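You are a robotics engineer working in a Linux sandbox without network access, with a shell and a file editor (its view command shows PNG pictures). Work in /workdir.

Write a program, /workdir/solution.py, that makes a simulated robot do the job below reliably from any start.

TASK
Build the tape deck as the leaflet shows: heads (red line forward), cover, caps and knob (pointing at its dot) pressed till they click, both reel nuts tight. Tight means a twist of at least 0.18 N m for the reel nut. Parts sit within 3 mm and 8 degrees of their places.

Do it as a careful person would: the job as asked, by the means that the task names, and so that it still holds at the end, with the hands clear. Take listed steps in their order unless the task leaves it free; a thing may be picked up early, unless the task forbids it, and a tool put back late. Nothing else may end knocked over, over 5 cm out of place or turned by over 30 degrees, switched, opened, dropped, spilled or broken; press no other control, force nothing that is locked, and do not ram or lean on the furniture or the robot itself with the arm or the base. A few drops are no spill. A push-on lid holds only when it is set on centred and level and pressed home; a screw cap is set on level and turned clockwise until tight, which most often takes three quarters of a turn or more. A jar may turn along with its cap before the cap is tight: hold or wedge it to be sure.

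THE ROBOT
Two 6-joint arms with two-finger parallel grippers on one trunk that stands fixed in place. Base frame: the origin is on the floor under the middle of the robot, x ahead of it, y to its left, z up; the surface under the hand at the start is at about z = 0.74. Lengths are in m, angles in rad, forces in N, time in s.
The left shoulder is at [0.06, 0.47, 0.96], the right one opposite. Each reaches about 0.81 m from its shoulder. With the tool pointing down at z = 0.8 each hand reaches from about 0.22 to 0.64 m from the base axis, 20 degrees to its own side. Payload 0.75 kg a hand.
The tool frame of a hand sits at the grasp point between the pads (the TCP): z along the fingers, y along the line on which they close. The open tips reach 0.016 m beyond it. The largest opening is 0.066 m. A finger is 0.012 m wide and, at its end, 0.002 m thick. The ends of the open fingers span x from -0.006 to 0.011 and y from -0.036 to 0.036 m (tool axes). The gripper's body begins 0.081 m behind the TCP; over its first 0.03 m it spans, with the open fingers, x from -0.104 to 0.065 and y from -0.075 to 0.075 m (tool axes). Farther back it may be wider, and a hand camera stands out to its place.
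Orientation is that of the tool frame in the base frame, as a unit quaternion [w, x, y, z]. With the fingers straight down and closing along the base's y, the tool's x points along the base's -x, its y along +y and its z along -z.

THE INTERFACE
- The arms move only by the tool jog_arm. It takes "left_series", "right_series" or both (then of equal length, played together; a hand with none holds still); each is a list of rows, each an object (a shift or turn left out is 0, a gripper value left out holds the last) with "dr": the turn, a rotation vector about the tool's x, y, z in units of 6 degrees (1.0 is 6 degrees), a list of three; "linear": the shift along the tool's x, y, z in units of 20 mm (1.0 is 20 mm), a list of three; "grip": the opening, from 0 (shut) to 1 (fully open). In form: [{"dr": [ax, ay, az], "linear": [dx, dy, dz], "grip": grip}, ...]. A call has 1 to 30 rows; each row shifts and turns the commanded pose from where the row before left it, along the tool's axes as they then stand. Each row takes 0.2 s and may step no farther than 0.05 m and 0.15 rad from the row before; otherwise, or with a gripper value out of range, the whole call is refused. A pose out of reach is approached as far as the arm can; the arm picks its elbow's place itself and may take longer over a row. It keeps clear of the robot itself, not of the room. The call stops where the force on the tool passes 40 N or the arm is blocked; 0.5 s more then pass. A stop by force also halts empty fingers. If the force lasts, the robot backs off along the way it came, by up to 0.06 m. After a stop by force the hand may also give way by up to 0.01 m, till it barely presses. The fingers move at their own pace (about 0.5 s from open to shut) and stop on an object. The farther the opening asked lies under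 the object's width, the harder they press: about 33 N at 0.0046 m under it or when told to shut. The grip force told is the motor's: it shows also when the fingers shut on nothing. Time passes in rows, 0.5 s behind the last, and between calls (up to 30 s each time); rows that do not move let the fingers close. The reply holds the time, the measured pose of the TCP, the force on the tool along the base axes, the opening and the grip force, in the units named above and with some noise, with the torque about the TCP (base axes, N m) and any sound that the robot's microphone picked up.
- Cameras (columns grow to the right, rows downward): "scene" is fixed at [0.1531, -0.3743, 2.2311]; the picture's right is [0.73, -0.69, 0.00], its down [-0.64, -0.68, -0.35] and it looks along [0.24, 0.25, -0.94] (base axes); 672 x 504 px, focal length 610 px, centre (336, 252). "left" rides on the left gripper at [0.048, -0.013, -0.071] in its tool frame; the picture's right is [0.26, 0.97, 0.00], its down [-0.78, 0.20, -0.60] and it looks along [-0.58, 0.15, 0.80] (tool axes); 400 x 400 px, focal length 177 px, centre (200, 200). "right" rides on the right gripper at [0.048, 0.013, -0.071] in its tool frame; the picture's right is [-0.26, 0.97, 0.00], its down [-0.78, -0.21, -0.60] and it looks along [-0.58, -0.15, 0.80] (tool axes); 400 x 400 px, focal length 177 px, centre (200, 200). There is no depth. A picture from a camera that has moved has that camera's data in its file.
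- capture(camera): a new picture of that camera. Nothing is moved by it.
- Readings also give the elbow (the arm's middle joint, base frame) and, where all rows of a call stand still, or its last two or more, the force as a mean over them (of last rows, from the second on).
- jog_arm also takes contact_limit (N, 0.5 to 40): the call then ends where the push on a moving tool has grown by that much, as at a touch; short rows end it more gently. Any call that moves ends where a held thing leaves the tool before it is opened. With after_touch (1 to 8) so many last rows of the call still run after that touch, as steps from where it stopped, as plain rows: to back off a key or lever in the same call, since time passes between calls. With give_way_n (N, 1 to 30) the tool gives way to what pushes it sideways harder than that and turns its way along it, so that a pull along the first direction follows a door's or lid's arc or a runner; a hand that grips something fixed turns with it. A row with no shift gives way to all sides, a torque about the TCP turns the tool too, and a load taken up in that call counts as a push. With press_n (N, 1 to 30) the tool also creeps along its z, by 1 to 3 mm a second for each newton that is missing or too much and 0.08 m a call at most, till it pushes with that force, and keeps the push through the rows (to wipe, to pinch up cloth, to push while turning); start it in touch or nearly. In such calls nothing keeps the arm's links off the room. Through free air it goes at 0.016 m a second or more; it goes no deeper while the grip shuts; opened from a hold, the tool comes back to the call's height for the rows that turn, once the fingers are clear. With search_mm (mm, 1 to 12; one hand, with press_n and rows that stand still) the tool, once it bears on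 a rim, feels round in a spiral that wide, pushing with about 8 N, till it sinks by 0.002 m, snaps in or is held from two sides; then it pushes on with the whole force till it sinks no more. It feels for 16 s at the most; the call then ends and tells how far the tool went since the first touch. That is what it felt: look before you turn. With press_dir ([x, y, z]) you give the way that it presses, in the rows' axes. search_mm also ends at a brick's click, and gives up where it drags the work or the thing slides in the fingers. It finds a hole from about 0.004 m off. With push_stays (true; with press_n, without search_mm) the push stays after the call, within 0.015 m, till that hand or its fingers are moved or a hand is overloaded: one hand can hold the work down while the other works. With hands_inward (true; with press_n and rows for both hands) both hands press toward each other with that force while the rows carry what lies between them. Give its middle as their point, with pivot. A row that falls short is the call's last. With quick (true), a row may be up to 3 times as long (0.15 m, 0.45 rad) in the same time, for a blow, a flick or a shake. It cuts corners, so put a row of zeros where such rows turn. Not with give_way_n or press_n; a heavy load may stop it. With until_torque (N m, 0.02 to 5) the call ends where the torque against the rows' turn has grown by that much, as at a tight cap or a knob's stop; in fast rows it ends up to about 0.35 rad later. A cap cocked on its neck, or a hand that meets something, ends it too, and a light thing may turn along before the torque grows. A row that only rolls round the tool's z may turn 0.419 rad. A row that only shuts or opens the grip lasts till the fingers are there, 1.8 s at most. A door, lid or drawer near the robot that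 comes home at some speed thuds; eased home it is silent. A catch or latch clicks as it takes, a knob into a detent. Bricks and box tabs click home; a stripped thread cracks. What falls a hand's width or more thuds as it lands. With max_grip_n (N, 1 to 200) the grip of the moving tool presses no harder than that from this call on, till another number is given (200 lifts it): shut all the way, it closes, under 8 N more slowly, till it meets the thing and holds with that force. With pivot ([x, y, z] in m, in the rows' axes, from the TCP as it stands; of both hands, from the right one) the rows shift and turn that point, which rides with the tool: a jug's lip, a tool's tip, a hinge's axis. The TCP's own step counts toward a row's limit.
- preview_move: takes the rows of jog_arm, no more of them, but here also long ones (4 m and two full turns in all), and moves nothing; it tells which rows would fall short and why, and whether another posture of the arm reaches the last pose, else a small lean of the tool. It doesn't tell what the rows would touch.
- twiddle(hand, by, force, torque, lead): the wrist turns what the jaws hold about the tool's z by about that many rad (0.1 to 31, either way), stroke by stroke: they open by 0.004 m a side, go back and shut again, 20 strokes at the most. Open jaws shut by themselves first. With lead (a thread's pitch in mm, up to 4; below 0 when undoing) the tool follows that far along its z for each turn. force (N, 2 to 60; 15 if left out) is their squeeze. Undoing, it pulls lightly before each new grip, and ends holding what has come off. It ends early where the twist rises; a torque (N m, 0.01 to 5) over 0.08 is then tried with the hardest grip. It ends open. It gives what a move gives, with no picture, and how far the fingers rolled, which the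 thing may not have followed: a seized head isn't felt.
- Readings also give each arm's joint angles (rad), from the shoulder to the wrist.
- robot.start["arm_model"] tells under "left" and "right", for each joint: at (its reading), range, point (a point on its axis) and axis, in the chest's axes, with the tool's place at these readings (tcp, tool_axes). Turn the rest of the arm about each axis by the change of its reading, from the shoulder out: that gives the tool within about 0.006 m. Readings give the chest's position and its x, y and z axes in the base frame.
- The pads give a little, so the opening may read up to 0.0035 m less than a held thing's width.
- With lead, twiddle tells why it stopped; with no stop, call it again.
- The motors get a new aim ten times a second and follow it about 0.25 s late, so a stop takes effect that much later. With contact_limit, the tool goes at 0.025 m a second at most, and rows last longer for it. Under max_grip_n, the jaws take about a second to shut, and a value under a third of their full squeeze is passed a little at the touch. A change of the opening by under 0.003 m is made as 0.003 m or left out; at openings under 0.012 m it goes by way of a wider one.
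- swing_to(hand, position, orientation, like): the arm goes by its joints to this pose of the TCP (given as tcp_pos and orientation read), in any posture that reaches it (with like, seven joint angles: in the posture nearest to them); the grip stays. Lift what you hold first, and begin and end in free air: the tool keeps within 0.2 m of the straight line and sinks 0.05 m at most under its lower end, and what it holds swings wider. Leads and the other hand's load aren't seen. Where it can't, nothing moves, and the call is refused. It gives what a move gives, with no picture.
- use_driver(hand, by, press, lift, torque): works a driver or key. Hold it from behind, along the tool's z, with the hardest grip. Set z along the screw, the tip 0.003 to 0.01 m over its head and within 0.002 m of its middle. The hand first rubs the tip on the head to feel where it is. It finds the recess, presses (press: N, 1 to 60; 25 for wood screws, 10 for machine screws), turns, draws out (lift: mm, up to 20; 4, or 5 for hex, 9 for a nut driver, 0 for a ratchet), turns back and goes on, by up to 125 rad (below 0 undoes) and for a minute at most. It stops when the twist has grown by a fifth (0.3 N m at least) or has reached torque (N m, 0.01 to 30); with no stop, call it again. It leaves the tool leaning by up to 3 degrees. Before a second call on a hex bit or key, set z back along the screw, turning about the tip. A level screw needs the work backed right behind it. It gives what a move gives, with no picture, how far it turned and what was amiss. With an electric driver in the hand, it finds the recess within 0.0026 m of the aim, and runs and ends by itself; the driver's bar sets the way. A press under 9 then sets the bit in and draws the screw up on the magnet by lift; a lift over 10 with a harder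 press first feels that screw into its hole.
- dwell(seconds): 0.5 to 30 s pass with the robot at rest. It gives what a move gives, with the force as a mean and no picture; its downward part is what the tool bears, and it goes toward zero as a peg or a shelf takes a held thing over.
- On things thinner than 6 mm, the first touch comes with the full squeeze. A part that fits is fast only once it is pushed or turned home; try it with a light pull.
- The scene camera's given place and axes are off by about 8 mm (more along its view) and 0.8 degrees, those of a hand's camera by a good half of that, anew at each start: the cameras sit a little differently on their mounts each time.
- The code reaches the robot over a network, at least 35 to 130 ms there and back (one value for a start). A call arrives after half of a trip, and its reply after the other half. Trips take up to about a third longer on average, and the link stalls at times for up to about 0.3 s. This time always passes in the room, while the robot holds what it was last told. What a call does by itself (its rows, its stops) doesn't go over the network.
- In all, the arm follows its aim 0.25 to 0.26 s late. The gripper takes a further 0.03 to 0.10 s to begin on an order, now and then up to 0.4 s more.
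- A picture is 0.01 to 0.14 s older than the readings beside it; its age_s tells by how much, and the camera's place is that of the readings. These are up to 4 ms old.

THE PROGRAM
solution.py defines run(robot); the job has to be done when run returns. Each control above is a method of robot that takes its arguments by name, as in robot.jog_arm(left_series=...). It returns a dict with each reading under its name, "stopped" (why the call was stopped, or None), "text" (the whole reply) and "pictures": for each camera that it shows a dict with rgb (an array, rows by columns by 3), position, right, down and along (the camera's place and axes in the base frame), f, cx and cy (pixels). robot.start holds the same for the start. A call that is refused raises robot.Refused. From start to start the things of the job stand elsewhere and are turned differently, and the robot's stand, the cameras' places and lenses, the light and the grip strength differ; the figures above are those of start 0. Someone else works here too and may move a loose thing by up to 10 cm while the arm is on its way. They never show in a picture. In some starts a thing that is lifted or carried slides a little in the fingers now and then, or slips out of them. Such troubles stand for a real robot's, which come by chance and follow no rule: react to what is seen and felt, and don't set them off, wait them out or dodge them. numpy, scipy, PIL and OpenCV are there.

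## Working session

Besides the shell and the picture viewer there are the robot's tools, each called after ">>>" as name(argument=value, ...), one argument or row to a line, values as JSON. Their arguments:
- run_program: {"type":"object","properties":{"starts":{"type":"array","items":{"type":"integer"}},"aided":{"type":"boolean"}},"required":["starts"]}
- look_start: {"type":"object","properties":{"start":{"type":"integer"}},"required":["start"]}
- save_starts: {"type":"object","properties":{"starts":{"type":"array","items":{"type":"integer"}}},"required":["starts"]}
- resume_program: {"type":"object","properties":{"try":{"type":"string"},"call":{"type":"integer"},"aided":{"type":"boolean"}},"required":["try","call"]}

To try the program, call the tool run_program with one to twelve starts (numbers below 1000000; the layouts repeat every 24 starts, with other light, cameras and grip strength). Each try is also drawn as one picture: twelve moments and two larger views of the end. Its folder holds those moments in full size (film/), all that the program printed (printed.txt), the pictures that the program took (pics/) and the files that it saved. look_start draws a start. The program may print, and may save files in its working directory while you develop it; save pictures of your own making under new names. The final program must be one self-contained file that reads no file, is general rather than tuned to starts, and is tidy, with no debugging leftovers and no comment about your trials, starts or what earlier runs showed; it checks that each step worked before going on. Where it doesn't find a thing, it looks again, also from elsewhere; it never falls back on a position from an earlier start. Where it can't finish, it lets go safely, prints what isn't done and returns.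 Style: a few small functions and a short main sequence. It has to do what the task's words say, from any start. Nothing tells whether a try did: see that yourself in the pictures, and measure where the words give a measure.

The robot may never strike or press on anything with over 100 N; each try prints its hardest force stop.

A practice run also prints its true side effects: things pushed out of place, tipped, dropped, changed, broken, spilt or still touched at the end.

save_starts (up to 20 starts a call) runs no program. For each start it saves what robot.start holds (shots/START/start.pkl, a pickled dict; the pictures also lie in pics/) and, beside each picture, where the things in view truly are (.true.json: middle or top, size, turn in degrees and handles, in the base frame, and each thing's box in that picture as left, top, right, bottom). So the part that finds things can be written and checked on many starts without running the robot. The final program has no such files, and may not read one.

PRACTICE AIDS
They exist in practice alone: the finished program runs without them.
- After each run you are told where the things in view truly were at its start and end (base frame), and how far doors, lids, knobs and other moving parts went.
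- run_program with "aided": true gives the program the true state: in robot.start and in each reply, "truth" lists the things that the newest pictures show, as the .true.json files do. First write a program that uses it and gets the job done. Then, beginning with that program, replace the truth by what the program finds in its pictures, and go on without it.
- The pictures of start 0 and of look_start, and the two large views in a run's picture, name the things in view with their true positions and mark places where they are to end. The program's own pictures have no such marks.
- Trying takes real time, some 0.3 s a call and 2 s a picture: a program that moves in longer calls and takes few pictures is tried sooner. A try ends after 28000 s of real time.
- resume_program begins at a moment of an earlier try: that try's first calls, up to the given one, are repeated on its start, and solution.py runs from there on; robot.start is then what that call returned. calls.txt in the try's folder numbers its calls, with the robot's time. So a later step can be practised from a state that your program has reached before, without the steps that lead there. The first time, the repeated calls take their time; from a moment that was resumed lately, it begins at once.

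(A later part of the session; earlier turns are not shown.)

```bash
cd /workdir && ls && wc -l src/*.py && cat build.sh && cat dev/cfg.py && cat dev/exp8.py && tail -60 runs/043_start136/dev.txt | cut -c1-220
```

```text
__pycache__
build.sh
dev
pics
runs
shots
solution.py
src
src_v10
src_v11
src_v12
src_v13
src_v6
src_v7
src_v8
src_v9
start0
   128 src/a_base.py
    89 src/b_room.py
   228 src/c_arm.py
   163 src/d_calib.py
   137 src/e_kinds.py
   173 src/f_vision.py
   254 src/g_scene.py
   321 src/h_plan.py
    35 src/i_steps.py
   634 src/j_job.py
  2162 total
#!/bin/sh
# build.sh [dev files...] : solution.py from src/, with optional dev files appended
cd /workdir; cat src/*.py "$@" > solution.py; python3 -m py_compile solution.py && wc -l solution.py
RESUME, INSPECT, ONLY, CACHE, LIMIT, GO_ON = None, False, None, False, 1100, True
def inspect_all(bench):
    say('missing', missing(bench.parts))
    for kind in missing(bench.parts):
        bench.seek(kind)
    for p in sorted([p for p in bench.parts if p.kind not in FIXTURES and not p.checked], key=lambda p: p.middle[1]):
        if p in bench.parts:
            try:
                q = bench.inspect(p)
                if not q or q.kind != p.kind: say('LOST', p.kind); bench.seek(p.kind, p.middle)
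            except Trouble as e: say('TROUBLE', e)
    say('missing', missing(bench.parts))
    save(bench, 'inspected.pkl')
def run(robot):
    try:
        first = 0
        if RESUME:
            folder = glob.glob('/workdir/runs/' + RESUME[0])[0]
            fake = Proxy(robot); fake.start = pickle.load(open('/workdir/shots/%d/start.pkl' % (int(folder.split('start')[-1]) % 24), 'rb'))
            bench = Bench(fake); D = pickle.load(open(folder + '/after%d.pkl' % RESUME[1], 'rb')); load(bench, D, True); _state['n'] = RESUME[2] if len(RESUME) > 2 else D['n']; first = RESUME[1] + 1
            for a in bench.arms: a.read(robot.start); a.opening = min(OPEN, a.width); a.load = None
            _state['clock'] = robot.start['clock']
        else:
            bench = begin(robot)
            if INSPECT: _state['limit'] = 1500; inspect_all(bench)
        only = ONLY.get(_state.get('start')) if isinstance(ONLY, dict) else ONLY
        for i, step in list(enumerate(STEPS))[first:]:
            if only and i not in only: continue
            say('=====', i, step.kind); _state['limit'] = _state['clock'] + (LIMIT + 400 if i > 17 else LIMIT)
            try:
                do_step(bench, step)
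            except (Failure, TimeoutError) as e:
                say('FAILED', e); _print('FAILED', i, e); _state['limit'] = _state['clock'] + 60
                for arm in bench.arms: let_go(arm, bench.room())
                if not GO_ON: break
            save(bench, 'after%d.pkl' % i)
        _state['limit'] = _state['clock'] + 60
        for arm in bench.arms: arm.park(bench.room())
        say('END')
    except Exception as e:
        say(traceback.format_exc()); _print('CRASH', repr(e))
 578  1152 at grasp, miss in tool [ 1.03  0.41 -1.05  1.88 -0.91  5.57]
 581  1156 gripped 40.3 of 42.0 miss in tool [ 0.38 -0.39 -1.56  0.92  1.04 -3.26]
 583  1157 gauge 0.75 was 0.38 shift [ 1.5   0.03 -0.45] turn [0.   0.39 0.  ]  w 40.3
 583  1157 next False [-125.   480.   -68.5] up [0. 0. 1.] tool z [-0.54 -0.45 -0.71] cost 4.7
 585  1161 gauge 0.75 was 0.38 shift [ 1.53 -0.01 -0.51] turn [0.   0.27 0.  ]  w 40.3
 590  1168 lined up True [0.44 0.15 3.76]
 591  1170 set down [-0.47  0.17 -0.31]
 600  1191 identify spacer 1.07 [('cap', 0.51)]
 600  1191 inspected spacer [157.48 318.9  -69.5 ] -> spacer [158.27 318.99 -69.5 ] up [0. 0. 1.] score 1.07
 600  1191 move left tool z [ 0.37 -0.09 -0.92] x [ 0.9  -0.21  0.38] way [0. 0. 1.] cost 4.5
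 602  1193 hover spacer score 1.34 moved [-1.37  0.02  0.  ]
 607  1200 at grasp, miss in tool [ 0.64 -0.94 -0.14 -1.    1.46 -3.29]
 608  1201 gripped 14.9 of 16.3 miss in tool [ 0.3  -0.93 -0.21 -1.22 -1.03 -0.79]
 610  1202 gauge 0.38 was 0.35 shift [-0.14  0.    0.43] turn [0.   0.29 0.  ]  w 14.9
 610  1202 next False [-195.   150.   -69.5] up [0. 0. 1.] tool z [-0.07 -0.38 -0.92] cost 3.0
 613  1211 gauge 0.54 was 0.50 shift [ 0.11 -0.02  0.53] turn [0.   0.89 0.  ]  w 14.9
 618  1219 lined up True [-0.62 -0.06  4.13]
 619  1220 set down [ 2.82 -1.68  0.4 ]
 631  1244 identify spacer 1.02 [('cap', 0.43)]
 631  1244 inspected spacer [-195.   150.   -69.5] -> spacer [-193.12  146.59  -69.5 ] up [0. 0. 1.] score 1.02
 631  1244 move right tool z [-0.  0. -1.] x [ 0.2  -0.98 -0.  ] way [0. 0. 1.] cost 0.2
 633  1251 hover spacer score 1.38 moved [-0.43  0.16  0.  ]
 637  1257 at grasp, miss in tool [-0.66  1.2  -0.04 -1.99  2.44 -3.15]
 638  1258 gripped 13.9 of 16.3 miss in tool [-0.74  1.59  0.1  -5.89  4.65 -1.44]
 640  1259 gauge 0.76 was 0.54 shift [ 0.67 -0.01 -0.06] turn [ 0.   -0.11  0.  ]  w 13.9
 640  1259 next True [-92. -94.   5.] up [0. 0. 1.] tool z [ 0.  0. -1.] cost 0.1
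 642  1263 gauge 0.59 was 0.30 shift [ 0.42 -0.01  0.85] turn [0.   0.71 0.  ]  w 13.9
 647  1270 lined up True [-0.5   0.63 39.01]
 648  1286 searched False [1.53 0.09 0.18] sank
 648  1286 pressed False [1.53 0.09 0.18] [-1.0, 0.6, 2.0]
 655  1297 examined spacer [0.05 0.13 0.34 0.   0.   0.  ] score 0.92
 655  1297 ===== 14 reel table
 663  1314 identify reel table 1.17 []
 663  1314 inspected reel table [158.22 445.21 -66.5 ] -> reel table [159.03 443.92 -66.5 ] up [0. 0. 1.] score 1.17
 663  1314 move left tool z [ 0.34 -0.62 -0.71] x [ 0.34 -0.62  0.71] way [0. 0. 1.] cost 2.2
 665  1316 hover reel table score 1.18 moved [-0.15  0.17  0.  ]
 669  1322 at grasp, miss in tool [-0.16 -0.57 -0.91  1.37  1.24 -1.  ]
 670  1323 gripped 46.2 of 49.3 miss in tool [-0.22 -1.81 -0.74  3.14 -2.51  0.16]
 672  1324 gauge 0.99 was 0.76 shift [ 1.28 -0.02 -1.38] turn [0.   1.45 0.  ]  w 45.9
 672  1324 next True [58. 80.  8.] up [0. 0. 1.] tool z [ 0.35 -0.61 -0.71] cost 1.0
 674  1328 gauge 0.94 was 0.66 shift [ 1.24  0.01 -1.39] turn [0.   1.31 0.  ]  w 45.9
 680  1337 lined up True [ 0.62  0.92 41.66]
 681  1346 searched False [ 1.19 -0.51 -0.96] sank
 681  1346 pressed False [ 1.19 -0.51 -0.96] [-0.8, 1.9, 1.5]
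 689  1365 examined reel table [ 0.59 -0.71  0.23  0.    0.    0.  ] score 1.05
 689  1365 ===== 16 full reel
 698  1385 identify full reel 1.16 []
 698  1385 inspected full reel [-125.   480.   -68.5] -> full reel [-127.04  480.22  -68.5 ] up [0. 0. 1.] score 1.16
 698  1385 move left tool z [-0.5  -0.5  -0.71] x [-0.5  -0.5   0.71] way [0. 0. 1.] cost 1.5
 700  1388 hover full reel score 0.85 moved [-0.12  0.65  0.  ]
 703  1392 at grasp, miss in tool [ 0.87 -0.41 -0.99  5.63  5.06 -3.82]
 706  1396 gripped 40.3 of 42.0 miss in tool [ 0.67 -0.57 -0.76  6.95 10.06 -6.95]
 708  1398 gauge 0.74 was 0.38 shift [1.27 0.03 0.29] turn [0.   0.01 0.  ]  w 40.3
 708  1398 next True [58. 80. 22.] up [0. 0. 1.] tool z [ 0.35 -0.61 -0.71] cost 0.8
 710  1401 gauge 0.49 was 0.27 shift [0.82 0.01 0.56] turn [ 0.   -0.18  0.  ]  w 40.3
 716  1410 lined up True [ 0.24 -0.38 27.2 ]
 717  1416 searched False [ 0.53  0.22 -0.14] sank
 717  1416 pressed False [ 0.53  0.22 -0.14] [-4.4, 6.8, 3.5]
 725  1432 examined full reel [ 0.99 -0.82  0.31  0.    0.    4.81] score 0.93
 727  1438 END
```

```bash
cd /workdir && cat src/j_job.py
```

```text
# ---------------------------------------------------------------- keeping track of the parts

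SURVEY = [(.15, .1, .33), (-.19, .06, .28), (-.14, .28, .27), (-.12, .48, .27), (.02, .38, .27), (.16, .46, .27), (.14, .26, .27)]


def slanted(azimuth, slope=.8):
    return np.array([slope * np.cos(azimuth), slope * np.sin(azimuth), -1])


class Bench:
    """The two arms and all that is known about the things before them."""

    def __init__(self, robot):
        """The pose self.home is where the deck stood at first; self.slid tells whether the hands have moved it."""
        self.parts, self.mirages, self.heard, self.home, self.slid = [], [], [], np.eye(4), False
        self.arms = Arm(robot, 'left', self.heard), Arm(robot, 'right', self.heard)

    def room(self, without=None, more=()):
        return room_of([p for p in self.parts if p is not without], more, TABLE_EDGE + self.home[0, 3])

    def other(self, arm):
        return self.arms[arm is self.arms[0]]

    def use(self, arm, room):
        """Opens this arm's hand and gets the other arm out of its way."""
        self.other(arm).park(room)
        arm.grip(OPEN)

    def nearest_arm(self, spot):
        return min(self.arms, key=lambda arm: norm(arm.cal[:3] - spot))

    def look(self, views, room, arm=None):
        """Pictures for those of the views (target, distance, direction) that an arm can get."""
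        pictures = []
        for target, distance, direction in views:
            looker = arm or self.nearest_arm(target)
            self.use(looker, room)
            try:
                looker.travel(looker.aim_camera(target, distance, room, direction), room)
                pictures.append(looker.snap())
            except Trouble as trouble:
                print(f'One view is left out: {trouble}.')
        if not pictures:
            raise Trouble('no view of that place')
        return pictures

    def survey(self):
        """Calibrates both arms at the deck and finds the things around it."""
        (left, right), room = self.arms, Room(DECK + UNSEEN)
        of_deck, of_table = [], []
        for arm in (right, left):
            self.use(arm, room)
            of_deck += learn_arm(arm, room)
            if arm is right:
                left.guess_deck(right.shoulder - right.cal[:3])
            of_table += self.look([(np.array([x, -y * arm.side, TABLE]), far, -EZ) for x, y, far in SURVEY], room, arm)
        self.parts.append(find_leaflet(of_deck + of_table))
        of_deck.clear()
        take_stock(of_table, self.parts)
        for kind in missing(self.parts, LARGE):
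            self.seek(kind)

    def follow_deck(self):
        """Moves the frame along with the deck; returns whether that had been shifted."""
        picture, = self.look([(np.zeros(3), .36, -EZ)], self.room())
        arm, before = picture.arm, picture.arm.cal
        for jump in (np.zeros(3), spot_deck(picture)):
            arm.cal = before - np.r_[jump, np.zeros(15)]
            doubt = np.diag(np.r_[.03, .03, 1e-6, 1e-6, 1e-6, .1, [1e-6] * 12] ** 2)
            fit = calibrate(arm, [picture], (arm.cal, doubt), (20, 16, 12, 8, 5, 3, 3))
            change, arm.cal = twist(arm.cal[:6]) @ inv(twist(before[:6])), before
            say('deck', '%.2f' % fit, untwist(change) * 1e3)
            if fit > .6:
                break
        if fit < .6 or abs(place(change, PLATE_CORNERS) - PLATE_CORNERS).max() < 1.8 * MM:
            return False
        for arm in self.arms:
            arm.cal = np.r_[untwist(change @ twist(arm.cal[:6])), arm.cal[6:]]
        for part in (p for p in self.parts if p.middle[2] < 0 or not over_deck(p.middle)):
            part.pose = change @ part.pose
        self.home = change @ self.home
        say('home', untwist(self.home) * 1e3)
        return True

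    def close_views(self, spot, size, sides):
        """Views of a spot from so many sides, as seen from the nearest arm; None is from above."""
        arm = self.nearest_arm(spot)
        outward = np.arctan2(*(spot - arm.cal[:3])[1::-1])
        return [(spot, .14 + .3 * size, -EZ if side is None else slanted(outward + side * arm.side)) for side in sides]

    def inspect(self, suspect):
        """Looks at a part from close by, puts the records right, and returns what truly lies there, if anything."""
        sides = (.9, -.9, 2.6, None) if suspect.kind.endswith(('head', 'cover')) else (.9, -.9, None)
        pictures = self.look(self.close_views(suspect.middle, suspect.shape.scale, sides), self.room())
        self.parts = [p for p in self.parts if p is not suspect]
        part = identify(suspect.kind, pictures, suspect.middle, self.parts)
        say('inspected', suspect.kind, suspect.middle * 1e3, '->', part.kind, part.middle * 1e3, 'up', part.pose[2, :3], 'score %.2f' % part.score)
        note(inspected=part.kind, pose=part.pose, score=part.score, views=[p.n for p in pictures])
        faint = part.kind == 'spacer' or norm(part.middle - suspect.middle) < 3 * MM
        known = any(p.fitted and p.kind == part.kind and p.overlaps(part) for p in self.parts)
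        if part.score < SURE * (.75 if faint else 1) or known or not possible(part.middle, self.parts):
            return None
        part.checked = True
        self.keep(part)
        return part

    def keep(self, part):
        for new in [part, part.stand()] if part.on_stand() else [part]:
            self.parts = [p for p in self.parts if p.fitted or not p.overlaps(new)] + [new]

    def forget(self, part):
        self.parts = [p for p in self.parts if p is not part]
        self.mirages.append(part)

    def search_views(self, near):
        """Ever wider sets of views for seeking a part."""
        if near is not None:
            yield [(near, .24, direction) for direction in (slanted(1.2, .5), slanted(-1.2, .5), -EZ)]
        yield [(np.r_[reel.middle[:2], TABLE] - .045 * slanted(a, 1) * [1, 1, 0], .2, slanted(a, 1.2))
               for reel in self.parts if reel.on_stand() for a in (-1.8, -.6, .6, 1.8)] or [(np.zeros(3), .25, -EZ)]
        for azimuth in (.8, -.8, 2.4):
            yield [(np.array([x, side * y, TABLE]), .85 * far, slanted(side * azimuth, .5))
                   for side in (1, -1) for x, y, far in SURVEY + [(0, .05, .3), (.05, .6, .3)]]

    def seek(self, kind, near=None):
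        """Looks again from other places and sides till no part of that kind is missing."""
        mirages = list(self.mirages)
        for effort, views in enumerate(self.search_views(near)):
            if not missing(self.parts, [kind]):
                return
            known = [p for p in self.parts if effort < 3 or p.checked or p.kind not in SMALL]
            suspects = Overview(self.look(views, self.room()), known, True).sightings(kind, all_ways(kind))
            say('seek', kind, len(views), *['%s %.2f' % (np.int32(s.middle * 1e3), s.score) for s in suspects[:6]])
            for suspect in [s for s in suspects if not any(s.overlaps(m) for m in mirages)][:4]:
                if missing(self.parts, [kind]) and not self.inspect(suspect):
                    mirages.append(suspect)

    def find(self, kind, near):
        """A loose part of that kind, the one nearest to a point, as it lies now."""
        for _ in range(4):
            loose = [p for p in self.parts if p.kind == kind and not p.fitted]
            suspect = min(loose, key=lambda p: norm(p.middle - near), default=None)
            part = suspect and self.inspect(suspect)
            if part and part.kind == kind:
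                return part
            self.seek(kind, suspect and suspect.middle)
        raise Failure(f'no {kind} is to be found within reach')

    def examine(self, part, step):
        """Whether the part is at a step's place; if so, its record tells how it sits there."""
        shape, spot = part.shape, step.goal[:3, 3]
        if norm(part.middle[:2] - spot[:2]) > .02:
            return False
        starts = shift(z=np.linspace(-8 * MM * (step.kind == 'reel nut'), step.slide, 12)) @ step.goal
        if step.kind in REELS:
            starts = np.concatenate(starts[:, None] @ YAWS[:12])
        yaw = .15 if len(alike(step.kind, step.goal)) < len(YAWS) else 0
        for _ in range(2):
            pictures = self.look(self.close_views(spot, shape.scale, (.9, -.9)), self.room())
            pose, score = search(shape, pictures, starts, [MM, MM, 2 * MM, 0, 0, yaw])
            pose, aside = orient(step.kind, pose, pictures), norm(pose[:2, 3] - spot[:2])
            say('examined', step.kind, untwist(inv(step.goal) @ pose) * np.repeat([1e3, 1 / DEG], 3), 'score %.2f' % score)
            note(examined=step.kind, pose=pose, score=score, views=[p.n for p in pictures])
            if (score > LIKELY and aside < 2 * MM) or not self.follow_deck():
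                break
        there = score > LIKELY / 2 and aside < 4 * MM
        if there:
            part.pose = pose
        return there


# ---------------------------------------------------------------- handling one part

def approach(move, hull):
    """Brings the open fingers from hovering to either side of the part, unless they come down on something."""
    arm = move.arm
    arm.grip(move.opening)
    tip = place(move.tool(), [TIP_MIDDLE, 0, TIP])
    clear = move.tool(move.way * (((place(move.pose, hull) - tip) @ move.way).max() + 3 * MM))
    arm.line(clear)
    arm.settle(clear)
    for _ in range(3):
        if (arm.tool() - move.tool())[:3, 3] @ move.way > 1.5 * MM and arm.force @ move.way < 10:
            arm.line(move.tool(), step=.005)
    say('at grasp, miss in tool', untwist(inv(move.tool()) @ arm.tool()) * 1e3)


def withdraw(move):
    move.arm.grip(move.opening)
    move.arm.line(frame(p=HOVER * move.way) @ move.arm.tool())


def gauge(part, move, trust=False):
    """Corrects the grasp by a picture of the part in the fingers; returns whether the part sat otherwise."""
    def cost(poses):
        return surprise(poses, expected, spread[:3] / 2, .08)
    picture, expected, spread = move.arm.snap().from_hand(), inv(move.grasp), np.array([3 * MM, .3 * MM, 3 * MM, 0, .15, 0])
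    swung = frame(turn(EY, np.arange(20, 341, 20) * DEG)[:, :3, :3] @ expected[:3, :3], expected[:3, 3])
    seen, score = max((search(part.shape, [picture], starts, spread, 1000, cost=cost) for starts in (expected[None], swung)),
                      key=lambda found: found[1] - cost(found[0][None])[0])
    seen = orient(part.kind, seen, [picture]) if part.kind == 'knob' else seen
    slid = norm(seen[:3, 3] - expected[:3, 3]) > 3.5 * MM or angle_between(seen[:3, :3].T, expected[:3, :3].T).max() > 7 * DEG
    say('gauge %.2f' % score, 'was %.2f' % agreement(part.shape, expected[None], picture, 2)[0], 'shift', (seen - expected)[:3, 3] * 1e3, 'turn', untwist(seen @ inv(expected))[3:] / DEG, 'SLID' * int(slid), 'w %.1f' % (move.arm.width * 1e3))
    note(gauge=part.kind, inside=expected, seen=seen, score=score)
    if slid or trust:
        move.grasp = inv(seen)
    elif part.kind == 'knob':
        move.grasp = inv(frame(seen[:3, :3], expected[:3, 3]))
    move.arm.load = place(inv(move.grasp), part.shape.hull)
    return slid


def pick(bench, part, move):
    """Grasps and lifts the part; the move's grasp then tells how it is held."""
    arm, room = move.arm, bench.room()
    bench.use(arm, room)
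    arm.travel(arm.nearest(move.tool(HOVER * move.way), move.q), room)
    spin = 0 if len(alike(part.kind, part.pose)) == len(YAWS) and abs(part.pose[2, 2]) > .99 else .03
    pose, score = search(part.shape, [arm.snap()], move.pose[None], [2 * MM, 2 * MM, 0, 0, 0, spin])
    say('hover', part.kind, 'score %.2f' % score, 'moved', (pose - move.pose)[:3, 3] * 1e3)
    if score < min(LIKELY, .6 * part.score):
        raise Trouble('it is no longer where it was')
    part.pose = move.pose = pose
    approach(move, part.shape.hull)
    if part.kind == 'full reel' and not move.at_rim:
        arm.press(4, 4)
    arm.grip(0)
    say('gripped', '%.1f of %.1f' % (arm.width * 1e3, move.width * 1e3), 'miss in tool', untwist(inv(move.tool()) @ arm.tool()) * 1e3)
    inside, width = inv(move.grasp), move.width
    inside[[0, 2], 3] = place(inv(arm.tool()), part.middle)[[0, 2]]
    if move.at_rim:
        holds = rim_holds()
        inside, width = inv(holds.frames[np.argmax(holds.frames[:, 2, 1] * move.grasp[2, 1])]), holds.widths[0]
    if not width - 5.5 * MM < arm.width < move.width + 4 * MM:
        withdraw(move)
        raise Trouble('the fingers did not close on it properly')
    move.grasp, move.width = inv(inside), width
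    arm.opening, arm.load = width, place(inside, part.shape.hull)


def offset_of(move):
    """How far the held part is from the move's place."""
    return (move.arm.tool() @ inv(move.grasp) - move.pose)[:3, 3]


def line_up(part, move, height, aside=np.zeros(3)):
    """Holds the part steady at that height over the move's place."""
    goal = move.tool(height * EZ + aside)
    move.arm.line(goal)
    ok = move.arm.settle(goal, point=place(inv(move.tool()), move.pose[:3, 3] - EZ * part.shape.size[2] / 2))
    say('lined up', ok, (move.arm.tool() @ inv(move.grasp) - move.pose)[:3, 3] * 1e3)


def set_down(part, move):
    line_up(part, move, 4 * MM)
    move.arm.line(move.tool(-1.5 * MM * EZ), step=.005)
    say('set down', (move.arm.tool() @ inv(move.grasp) - move.pose)[:3, 3] * 1e3)
    part.pose = move.pose
    withdraw(move)


def leave(part, move, step):
    part.pose = step.goal
    withdraw(move)


def insert(part, move, step):
    """Feels the part into its place, pushes it home and lets go; one that has slid off to the side is set on anew."""
    arm, release = move.arm, move.pose[2, 3] - step.goal[2, 3]
    move.pose[2, 3] = step.goal[2, 3]
    for reach in (4, 4, 7, 10):
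        line_up(part, move, step.slide + 5 * MM)
        arm.press(10 if step.clicks else 4, search_mm=reach)
        say('searched', arm.clicked, (arm.tool() @ inv(move.grasp) - move.pose)[:3, 3] * 1e3, arm.reply['stopped'] and 'sank')
        centred = norm(offset_of(move)[:2]) < (reach + 1.5) * MM
        if centred and not arm.clicked and offset_of(move)[2] < step.slide - 3 * MM:
            if step.clicks:
                arm.bear_down(28)
            elif offset_of(move)[2] > release + 2 * MM:
                arm.press(4, 12)
            say('pressed', arm.clicked, (arm.tool() @ inv(move.grasp) - move.pose)[:3, 3] * 1e3, arm.reply[arm.name + '_force'])
        if arm.clicked or (centred and offset_of(move)[2] < max(step.slide - 4 * MM, 4.5 * MM)):
            return leave(part, move, step)
        arm.rise(max(.02, step.slide + .012 - offset_of(move)[2]))
        gauge(part, move, trust=True)
    raise Trouble('it does not go in')


PECKS = np.r_[[[0, 0, 0]], circle(1.5, 5), circle(3, 8)] * MM


def thread_on(nut, move, step):
    """Sets the nut on the spindle's end, first well off centre, then round the middle till it sinks lower or is held fast."""
    arm, move.pose[2, 3], heights = move.arm, step.goal[2, 3], []
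< truncated lines 297-313 >
....arm)
    expected, room = holder.tool() @ inv(move.grasp), bench.room(reel, holder.outlines())
    outward, pictures = np.arctan2(*(expected[:3, 3] - watcher.cal[:3])[1::-1]), []
    watcher.grip(OPEN)
    for side in (1, -1):
        watcher.travel(watcher.aim_camera(expected[:3, 3], .2, room, slanted(outward + side, .5)), room)
        pictures.append(watcher.snap())
    pose, score = search(reel.shape, pictures, expected @ YAWS[:12], [4 * MM, 4 * MM, 4 * MM, .1, .1, .1], 3000, 14)
    say('watched %.2f' % score, 'off expected', (pose - expected)[:3, 3] * 1e3, 'off goal', (pose - move.pose)[:3, 3] * 1e3, 'up', pose[:3, 2])
    note(watched=reel.kind, pose=pose, score=score, views=[p.n for p in pictures])
    if score < LIKELY:
        raise Trouble('it is not to be seen in the fingers')
    return place(pose, -6 * MM * EZ)


def slip_on(bench, reel, move, step):
    """Lowers the reel on to its spindle while the other arm watches, for it gives way too easily to be felt in."""
    arm, release = move.arm, move.pose[2, 3] - step.goal[2, 3]
    move.pose[2, 3], move.opening = step.goal[2, 3], move.width + 2 * SPACE[1]
    for attempt in range(6):
        line_up(reel, move, step.slide + 9 * MM)
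        inside = inv(move.grasp)
        inside[:3, 3] = place(inv(arm.tool()), watch(bench, reel, move)) + 6 * MM * inside[:3, 2]
        move.grasp = inv(inside)
        line_up(reel, move, step.slide + 3 * MM)
        arm.line(move.tool((step.slide - 3 * MM) * EZ), step=2 * MM)
        swirl = np.r_[circle(1 + .5 * attempt, 8), circle(2 + .5 * attempt, 8), [[0, 0, 0], [0, 0, -4]]] * MM
        arm.follow([arm.nearest(move.tool(offset + (step.slide - 3 * MM) * EZ)) for offset in swirl])
        mouth = watch(bench, reel, move) + 6 * MM * EZ - step.goal[:3, 3]
        if norm(mouth[:2]) < 2.5 * MM and mouth[2] < step.slide - 2.5 * MM:
            bench.other(arm).park(bench.room(reel, arm.outlines()))
            arm.line(move.tool(release * EZ), step=3 * MM)
            reel.pose = step.goal
            return withdraw(move)
    raise Trouble('it does not go on')


def deliver(bench, part, plan, move, step, finish=True):
    """Carries the held part to its goal or to a stop on the way."""
    arm = move.arm
    for _ in range(3):
        move, final = plan.next_move(move, finish)
        say('next', final, move.pose[:3, 3] * 1e3, 'up', move.pose[2, :3], 'tool z', move.tool()[:3, 2], 'cost %.1f' % move.cost)
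        arm.travel(arm.nearest(move.tool(HOVER * EZ), move.q), plan.room)
        if move.at_rim or not gauge(part, move):
            break
    if move.at_rim:
        slip_on(bench, part, move, step)
    elif not final:
        set_down(part, move)
    elif part.kind == 'reel nut':
        thread_on(part, move, step)
    else:
        insert(part, move, step)


def let_go(arm, room):
    """Lowers what the hand still holds till it is borne and leaves it there; backs a low hand out of harm's way."""
    with suppress(Trouble):
        if arm.load is not None:
            arm.rise(-max(room.clearance(arm.tool(), arm.opening, arm.load), 0), contact_limit=10)
    with suppress(Trouble):
        arm.grip(max(arm.opening, arm.width + 2 * SPACE[1]))
    for retreat in (arm.tool() @ shift(z=-HOVER), shift(z=HOVER) @ arm.tool()):
        with suppress(Trouble):
            if room.clearance(arm.tool(), arm.opening) < .015:
                arm.line(retreat)


def touch(bench, move):
    """Sets the shut fingertips down as the move has them."""
    arm, room, clear = move.arm, bench.room(), move.tool(3 * MM * move.way)
    bench.use(arm, room)
    arm.travel(arm.nearest(move.tool(HOVER * move.way), move.q), room)
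    arm.grip(0)
    arm.line(clear)
    arm.settle(clear, 1.5 * MM)
    arm.press(3, 5)


def drag(bench, part, plan):
    """Draws a part that cannot be grasped into the open, bit by bit, while the shut fingertips stay on its top."""
    move, offset = best_drag(plan)
    say('drag', move.arm.name, 'tool z', move.tool()[:3, 2], 'x', move.tool()[:3, 0], 'at', (move.pose[:3, 3] - part.middle) * 1e3, 'by', offset * 1e3, 'cost %.1f' % move.cost)
    touch(bench, move)
    arm, start, way, gone = move.arm, move.arm.tool(), unit(offset), np.zeros(3)
    for _ in range(12):
        ahead = frame(p=way * min(gone @ way + .028, norm(offset) + .012)) @ start
        arm.line(ahead, step=.004, press_n=5, press_dir=(-start[2, :3]).tolist())
        gone = place(arm.tool(), TIP * EZ) - place(start, TIP * EZ)
        say('dragged', gone * 1e3, arm.reply[arm.name + '_force'], arm.reply[arm.name + '_ft_torque'])
        if gone @ way > norm(offset) - 5 * MM or gone[2] < -5 * MM:
            break
    arm.ease_off()
    arm.line(frame(p=HOVER * move.way) @ arm.tool())
    part.pose = shift(*gone[:2]) @ part.pose
    bench.follow_deck()


def haul(moves, distance):
    """Both hands draw what they hold that far along x, no harder than it takes, and bear some of its weight."""
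    way, gone, risen = np.sign(distance) * EX, [0., 0.], 0.
    slope = unit(way + .55 * EZ)
    forces = np.array([16 * slope] * 2)
    while gone[-1] < abs(distance) - 3 * MM and risen < .012 and (len(gone) < 20 or gone[-1] > gone[-12] + MM):
        for move, force in zip(moves, forces):
            felt, stretch = move.arm.pull(move.tool(gone[-1] * way), force)
            more = min(3 - (gone[-1] - gone[-2]) / MM, 32 - norm(felt), 400 * (.077 - stretch))
            force += .5 * (felt + norm(felt) * slope) + more * slope
            say('hauled', move.arm.name, '%.0f N %.0f mm' % (norm(force), stretch * 1e3), (move.arm.tool() - move.tool())[:3, 3] * 1e3, felt, move.arm.lag * 1e3)
        shifts = np.array([(move.arm.tool() - move.tool())[:3, 3] for move in moves])
        gone, risen = gone + [shifts.mean(0) @ way], shifts[:, 2].max()
    for move in moves:
        move.arm.pull(move.arm.tool(), np.zeros(3))


def slide_deck(bench, distance):
    """Slides the heavy deck that far back or forward, with one hand at each spindle; returns whether it has moved."""
    room, bench.slid = bench.room(more=[block((-140, 140), (-6, 6), 400)]), True
    moves = [pulling_move(arm, spindle, room) for arm, spindle in zip(bench.arms, SPINDLES)]
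    for arm in bench.arms:
        bench.use(arm, bench.room())
    for move in moves:
        say('pull with', move.arm.name, 'tool z', move.tool()[:3, 2], 'y', move.tool()[:3, 1], 'cost %.1f' % move.cost)
        move.arm.travel(move.arm.nearest(move.tool(HOVER * EZ), move.q), room)
        approach(move, SHAPES['spindle'].hull)
        move.arm.grip(0)
        if move.arm.width < 4 * MM:
            raise Trouble('the fingers have missed a spindle')
    try:
        haul(moves, distance)
    except Trouble:
        for arm in bench.arms:
            arm.lag = SAG
    for move in moves:
        withdraw(move)
    return bench.follow_deck()


def uncover(bench, part, reel, step):
    """Puts aside the reel that a part lies under; if it was fitted, the part is put aside too and the reel fitted again."""
    fitted, reel.fitted, refit = reel.fitted, False, next(s for s in STEPS if s.kind == reel.kind)
    try:
        for thing, its_step in ((reel, refit), (part, step))[:1 + fitted]:
            carry(bench, bench.find(thing.kind, thing.middle), its_step, 0, finish=False)
    except Trouble as trouble:
        recover(bench, part.kind, trouble)
    if fitted:
        do_step(bench, refit)


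def make_room(bench, part, plan, step):
    """Frees a part that cannot be grasped: the deck close before it is moved, or it is drawn out, or a reel over it is taken away."""
    over = [p for p in bench.parts if p.kind in REELS and p.middle[2] > part.top()
            and norm((p.middle - part.middle)[:2]) < (.069 if p.fitted else .095)]
    in_line = [p for p in bench.parts if abs(p.middle[1]) < PLATE[1] + .03 and p.middle[2] < 0]
    leeway = -PLATE[0] - bench.room().edge - .01 - max([.01] + [p.shape.size[0] for p in in_line if p.middle[0] < 0])
    behind, spindles_free = part in in_line and part.middle[0] > PLATE[0], step.goal[0, 3] < 0
    if behind and spindles_free and leeway > .01 and slide_deck(bench, -min(leeway, .03)):
        return
    try:
        drag(bench, part, plan)
    except Unreachable:
        if not over:
            raise
        uncover(bench, part, over[0], step)


def carry(bench, part, step, whim, finish=True):
    """Takes the part one grasp further towards its goal, or only puts it aside."""
    plan = Plan(bench.arms, part, step, bench.room(part), whim, finish)
    move = plan.first_move()
    arm = move.arm
    bench.heard.clear()
    if np.isinf(move.cost):
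        return make_room(bench, part, plan, step)
    say('move', arm.name, 'tool z', move.tool()[:3, 2], 'x', move.tool()[:3, 0], 'way', move.way, 'cost %.1f' % move.cost)
    pick(bench, part, move)
    try:
        arm.line(frame(p=HOVER * (EZ if move.at_rim else move.way)) @ arm.tool())
        if not move.at_rim:
            gauge(part, move)
        deliver(bench, part, plan, move, step, finish)
    except Trouble:
        if arm.load is not None and not move.at_rim:
            with suppress(Trouble):
                arm.rise(.02)
                deliver(bench, part, plan, move, step, finish=False)
        spot = place(arm.tool() @ inv(move.grasp), [0, 0, 0])
        part.pose = shift(*spot[:2], floors(part.kind, spot, [])[-1]) @ rests(part.kind)[0]
        raise


def push_home(bench, part, step, whim):
    """Presses with the shut fingers on the part's top, beside the post if one stands out of it."""
    moves = touch_moves(bench.arms, part, bench.room(part), whim, [0 * EZ] if step.clicks else circle(.38 * part.shape.size[0], 8))
    move = min(moves, key=lambda move: move.cost + whim * RANDOM.random())
    touch(bench, move)
    move.arm.bear_down(30 if step.clicks else 8)
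    say('pushed home', move.arm.clicked, (move.arm.tool() - move.tool())[:3, 3] * 1e3, move.arm.reply[move.arm.name + '_force'])
    move.arm.rise(HOVER)


def take_hold(bench, part, move):
    """Brings the open fingers to either side of a part that is to be turned."""
    bench.use(move.arm, bench.room())
    move.arm.travel(move.arm.nearest(move.tool(HOVER * EZ), move.q), bench.room())
    approach(move, part.shape.hull)


def point_knob(bench, knob, step):
    """Turns the seated knob towards its dot."""
    angle = np.clip(untwist(step.goal @ inv(knob.pose))[5], -.5, .5)
    poses = knob.pose @ turn(EZ, np.linspace(0, angle, 8))
    move = turning_move(bench.arms, poses, bench.room(knob))
    take_hold(bench, knob, move)
    move.arm.grip(0)
    move.arm.follow([move.arm.nearest(pose @ move.grasp) for pose in poses[1:]])
    say('pointed', angle / DEG)
    withdraw(move)


def tighten(bench, nut):
    """Turns the nut clockwise, stroke by stroke; returns whether it has resisted twice running."""
    move, sweep = screw_stroke(bench.arms, shift(*nut.middle[:2], NUT_TIGHT + 6 * MM), bench.room(nut))
    arm, resisted = move.arm, 0
    move.opening += 6 * MM
    say('stroke', arm.name, 'sweep %.0f' % (sweep / DEG), 'tool z', move.tool()[:3, 2], 'cost %.1f' % move.cost)
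    take_hold(bench, nut, move)
    path = [move.q]
    for angle in np.arange(4 * DEG, sweep, 4 * DEG):
        path.append(arm.nearest(move.pose @ turn(EZ, -angle) @ move.grasp, path[-1]))
    for _ in range(int(45 / sweep)):
        arm.grip(0)
        if arm.width < nut.shape.size[0] - 6 * MM:
            break
        start = arm.tool()
        stopped = arm.follow(path[1:], until_torque=.3)['stopped']
        say('turned', untwist(arm.tool() @ inv(start))[3:] / DEG, 'tip', place(arm.tool(), [TIP_MIDDLE, 0, TIP]) * 1e3, 'w %.1f' % (arm.width * 1e3), arm.reply[arm.name + '_force'], arm.reply[arm.name + '_ft_torque'], stopped)
        arm.grip(move.opening)
        resisted = resisted + 1 if stopped else 0
        if resisted == 2:
            break
        arm.follow(path[np.argmin(abs(np.array(path) - arm.q).sum(1)):0:-2] + path[:1])
        if norm(arm.tool()[:3, 3] - move.tool()[:3, 3]) > 2.5 * MM:
            arm.line(move.tool())
    withdraw(move)
    return resisted == 2


# ---------------------------------------------------------------- the job

def recover(bench, thing, trouble):
    print(f'Trouble with the {thing}: {trouble}.')
    say('TROUBLE', trouble)
    for arm in bench.arms:
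        let_go(arm, bench.room())
    with suppress(Trouble):
        bench.follow_deck()


def put_back(bench):
    """Slides the deck back if it has been drawn forward."""
    for _ in range(5):
        try:
            if bench.slid and bench.home[0, 3] > .018:
                slide_deck(bench, min(bench.home[0, 3] - .008, .04))
        except Trouble as trouble:
            recover(bench, 'deck', trouble)
    bench.slid = False


def do_step(bench, step):
    """Brings a part to the step's place, in as many grasps as it takes, and makes it sit right down, click or hold tight."""
    part, setbacks, pushes, tight = None, [], 0, step.kind != 'reel nut'
    for _ in range(30):
        try:
            if not (part and bench.examine(part, step)):
                part, pushes = bench.find(step.kind, part.middle if part else step.goal[:3, 3]), 0
                carry(bench, part, step, len(setbacks))
            elif (bench.arms[0].clicked if step.clicks else tight) and part.middle[2] < step.home + (2 + .5 * pushes) * MM:
                if step.kind != 'knob' or step.askew(part.pose) < 4 * DEG:
                    part.fitted = part.checked = True
                    return put_back(bench)
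                point_knob(bench, part, step)
            elif pushes < step.pushes(part.pose):
                pushes += 1
                if step.kind == 'reel nut':
                    tight = tighten(bench, part)
                else:
                    push_home(bench, part, step, pushes - 1)
            elif step.kind == 'reel nut' or bench.arms[0].clicked:
                break
            else:
                pushes = 0
                carry(bench, part, step, len(setbacks) + 1)
        except Trouble as trouble:
            recover(bench, step.kind, trouble)
            setbacks.append(type(trouble))
            if setbacks[-3:] == [Unreachable] * 3 and not pushes:
                bench.forget(part)
                part = None
    raise Failure(f'the {step.kind} does not go home')


def run(robot):
    bench, steps = Bench(robot), list(STEPS)
    try:
        bench.survey()
        while steps:
            do_step(bench, steps[0])
            print(f'The {steps.pop(0).kind} is fitted.')
    except (Failure, Trouble, robot.Refused) as trouble:
        print(f'Stopped: {trouble}. Not fitted: {", ".join(step.kind for step in steps)}.')
    for arm in bench.arms:
        with suppress(Trouble, robot.Refused):
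            let_go(arm, bench.room())
    with suppress(robot.Refused):
        put_back(bench)
    for arm in bench.arms:
        with suppress(Trouble, robot.Refused):
            arm.park(bench.room())
```

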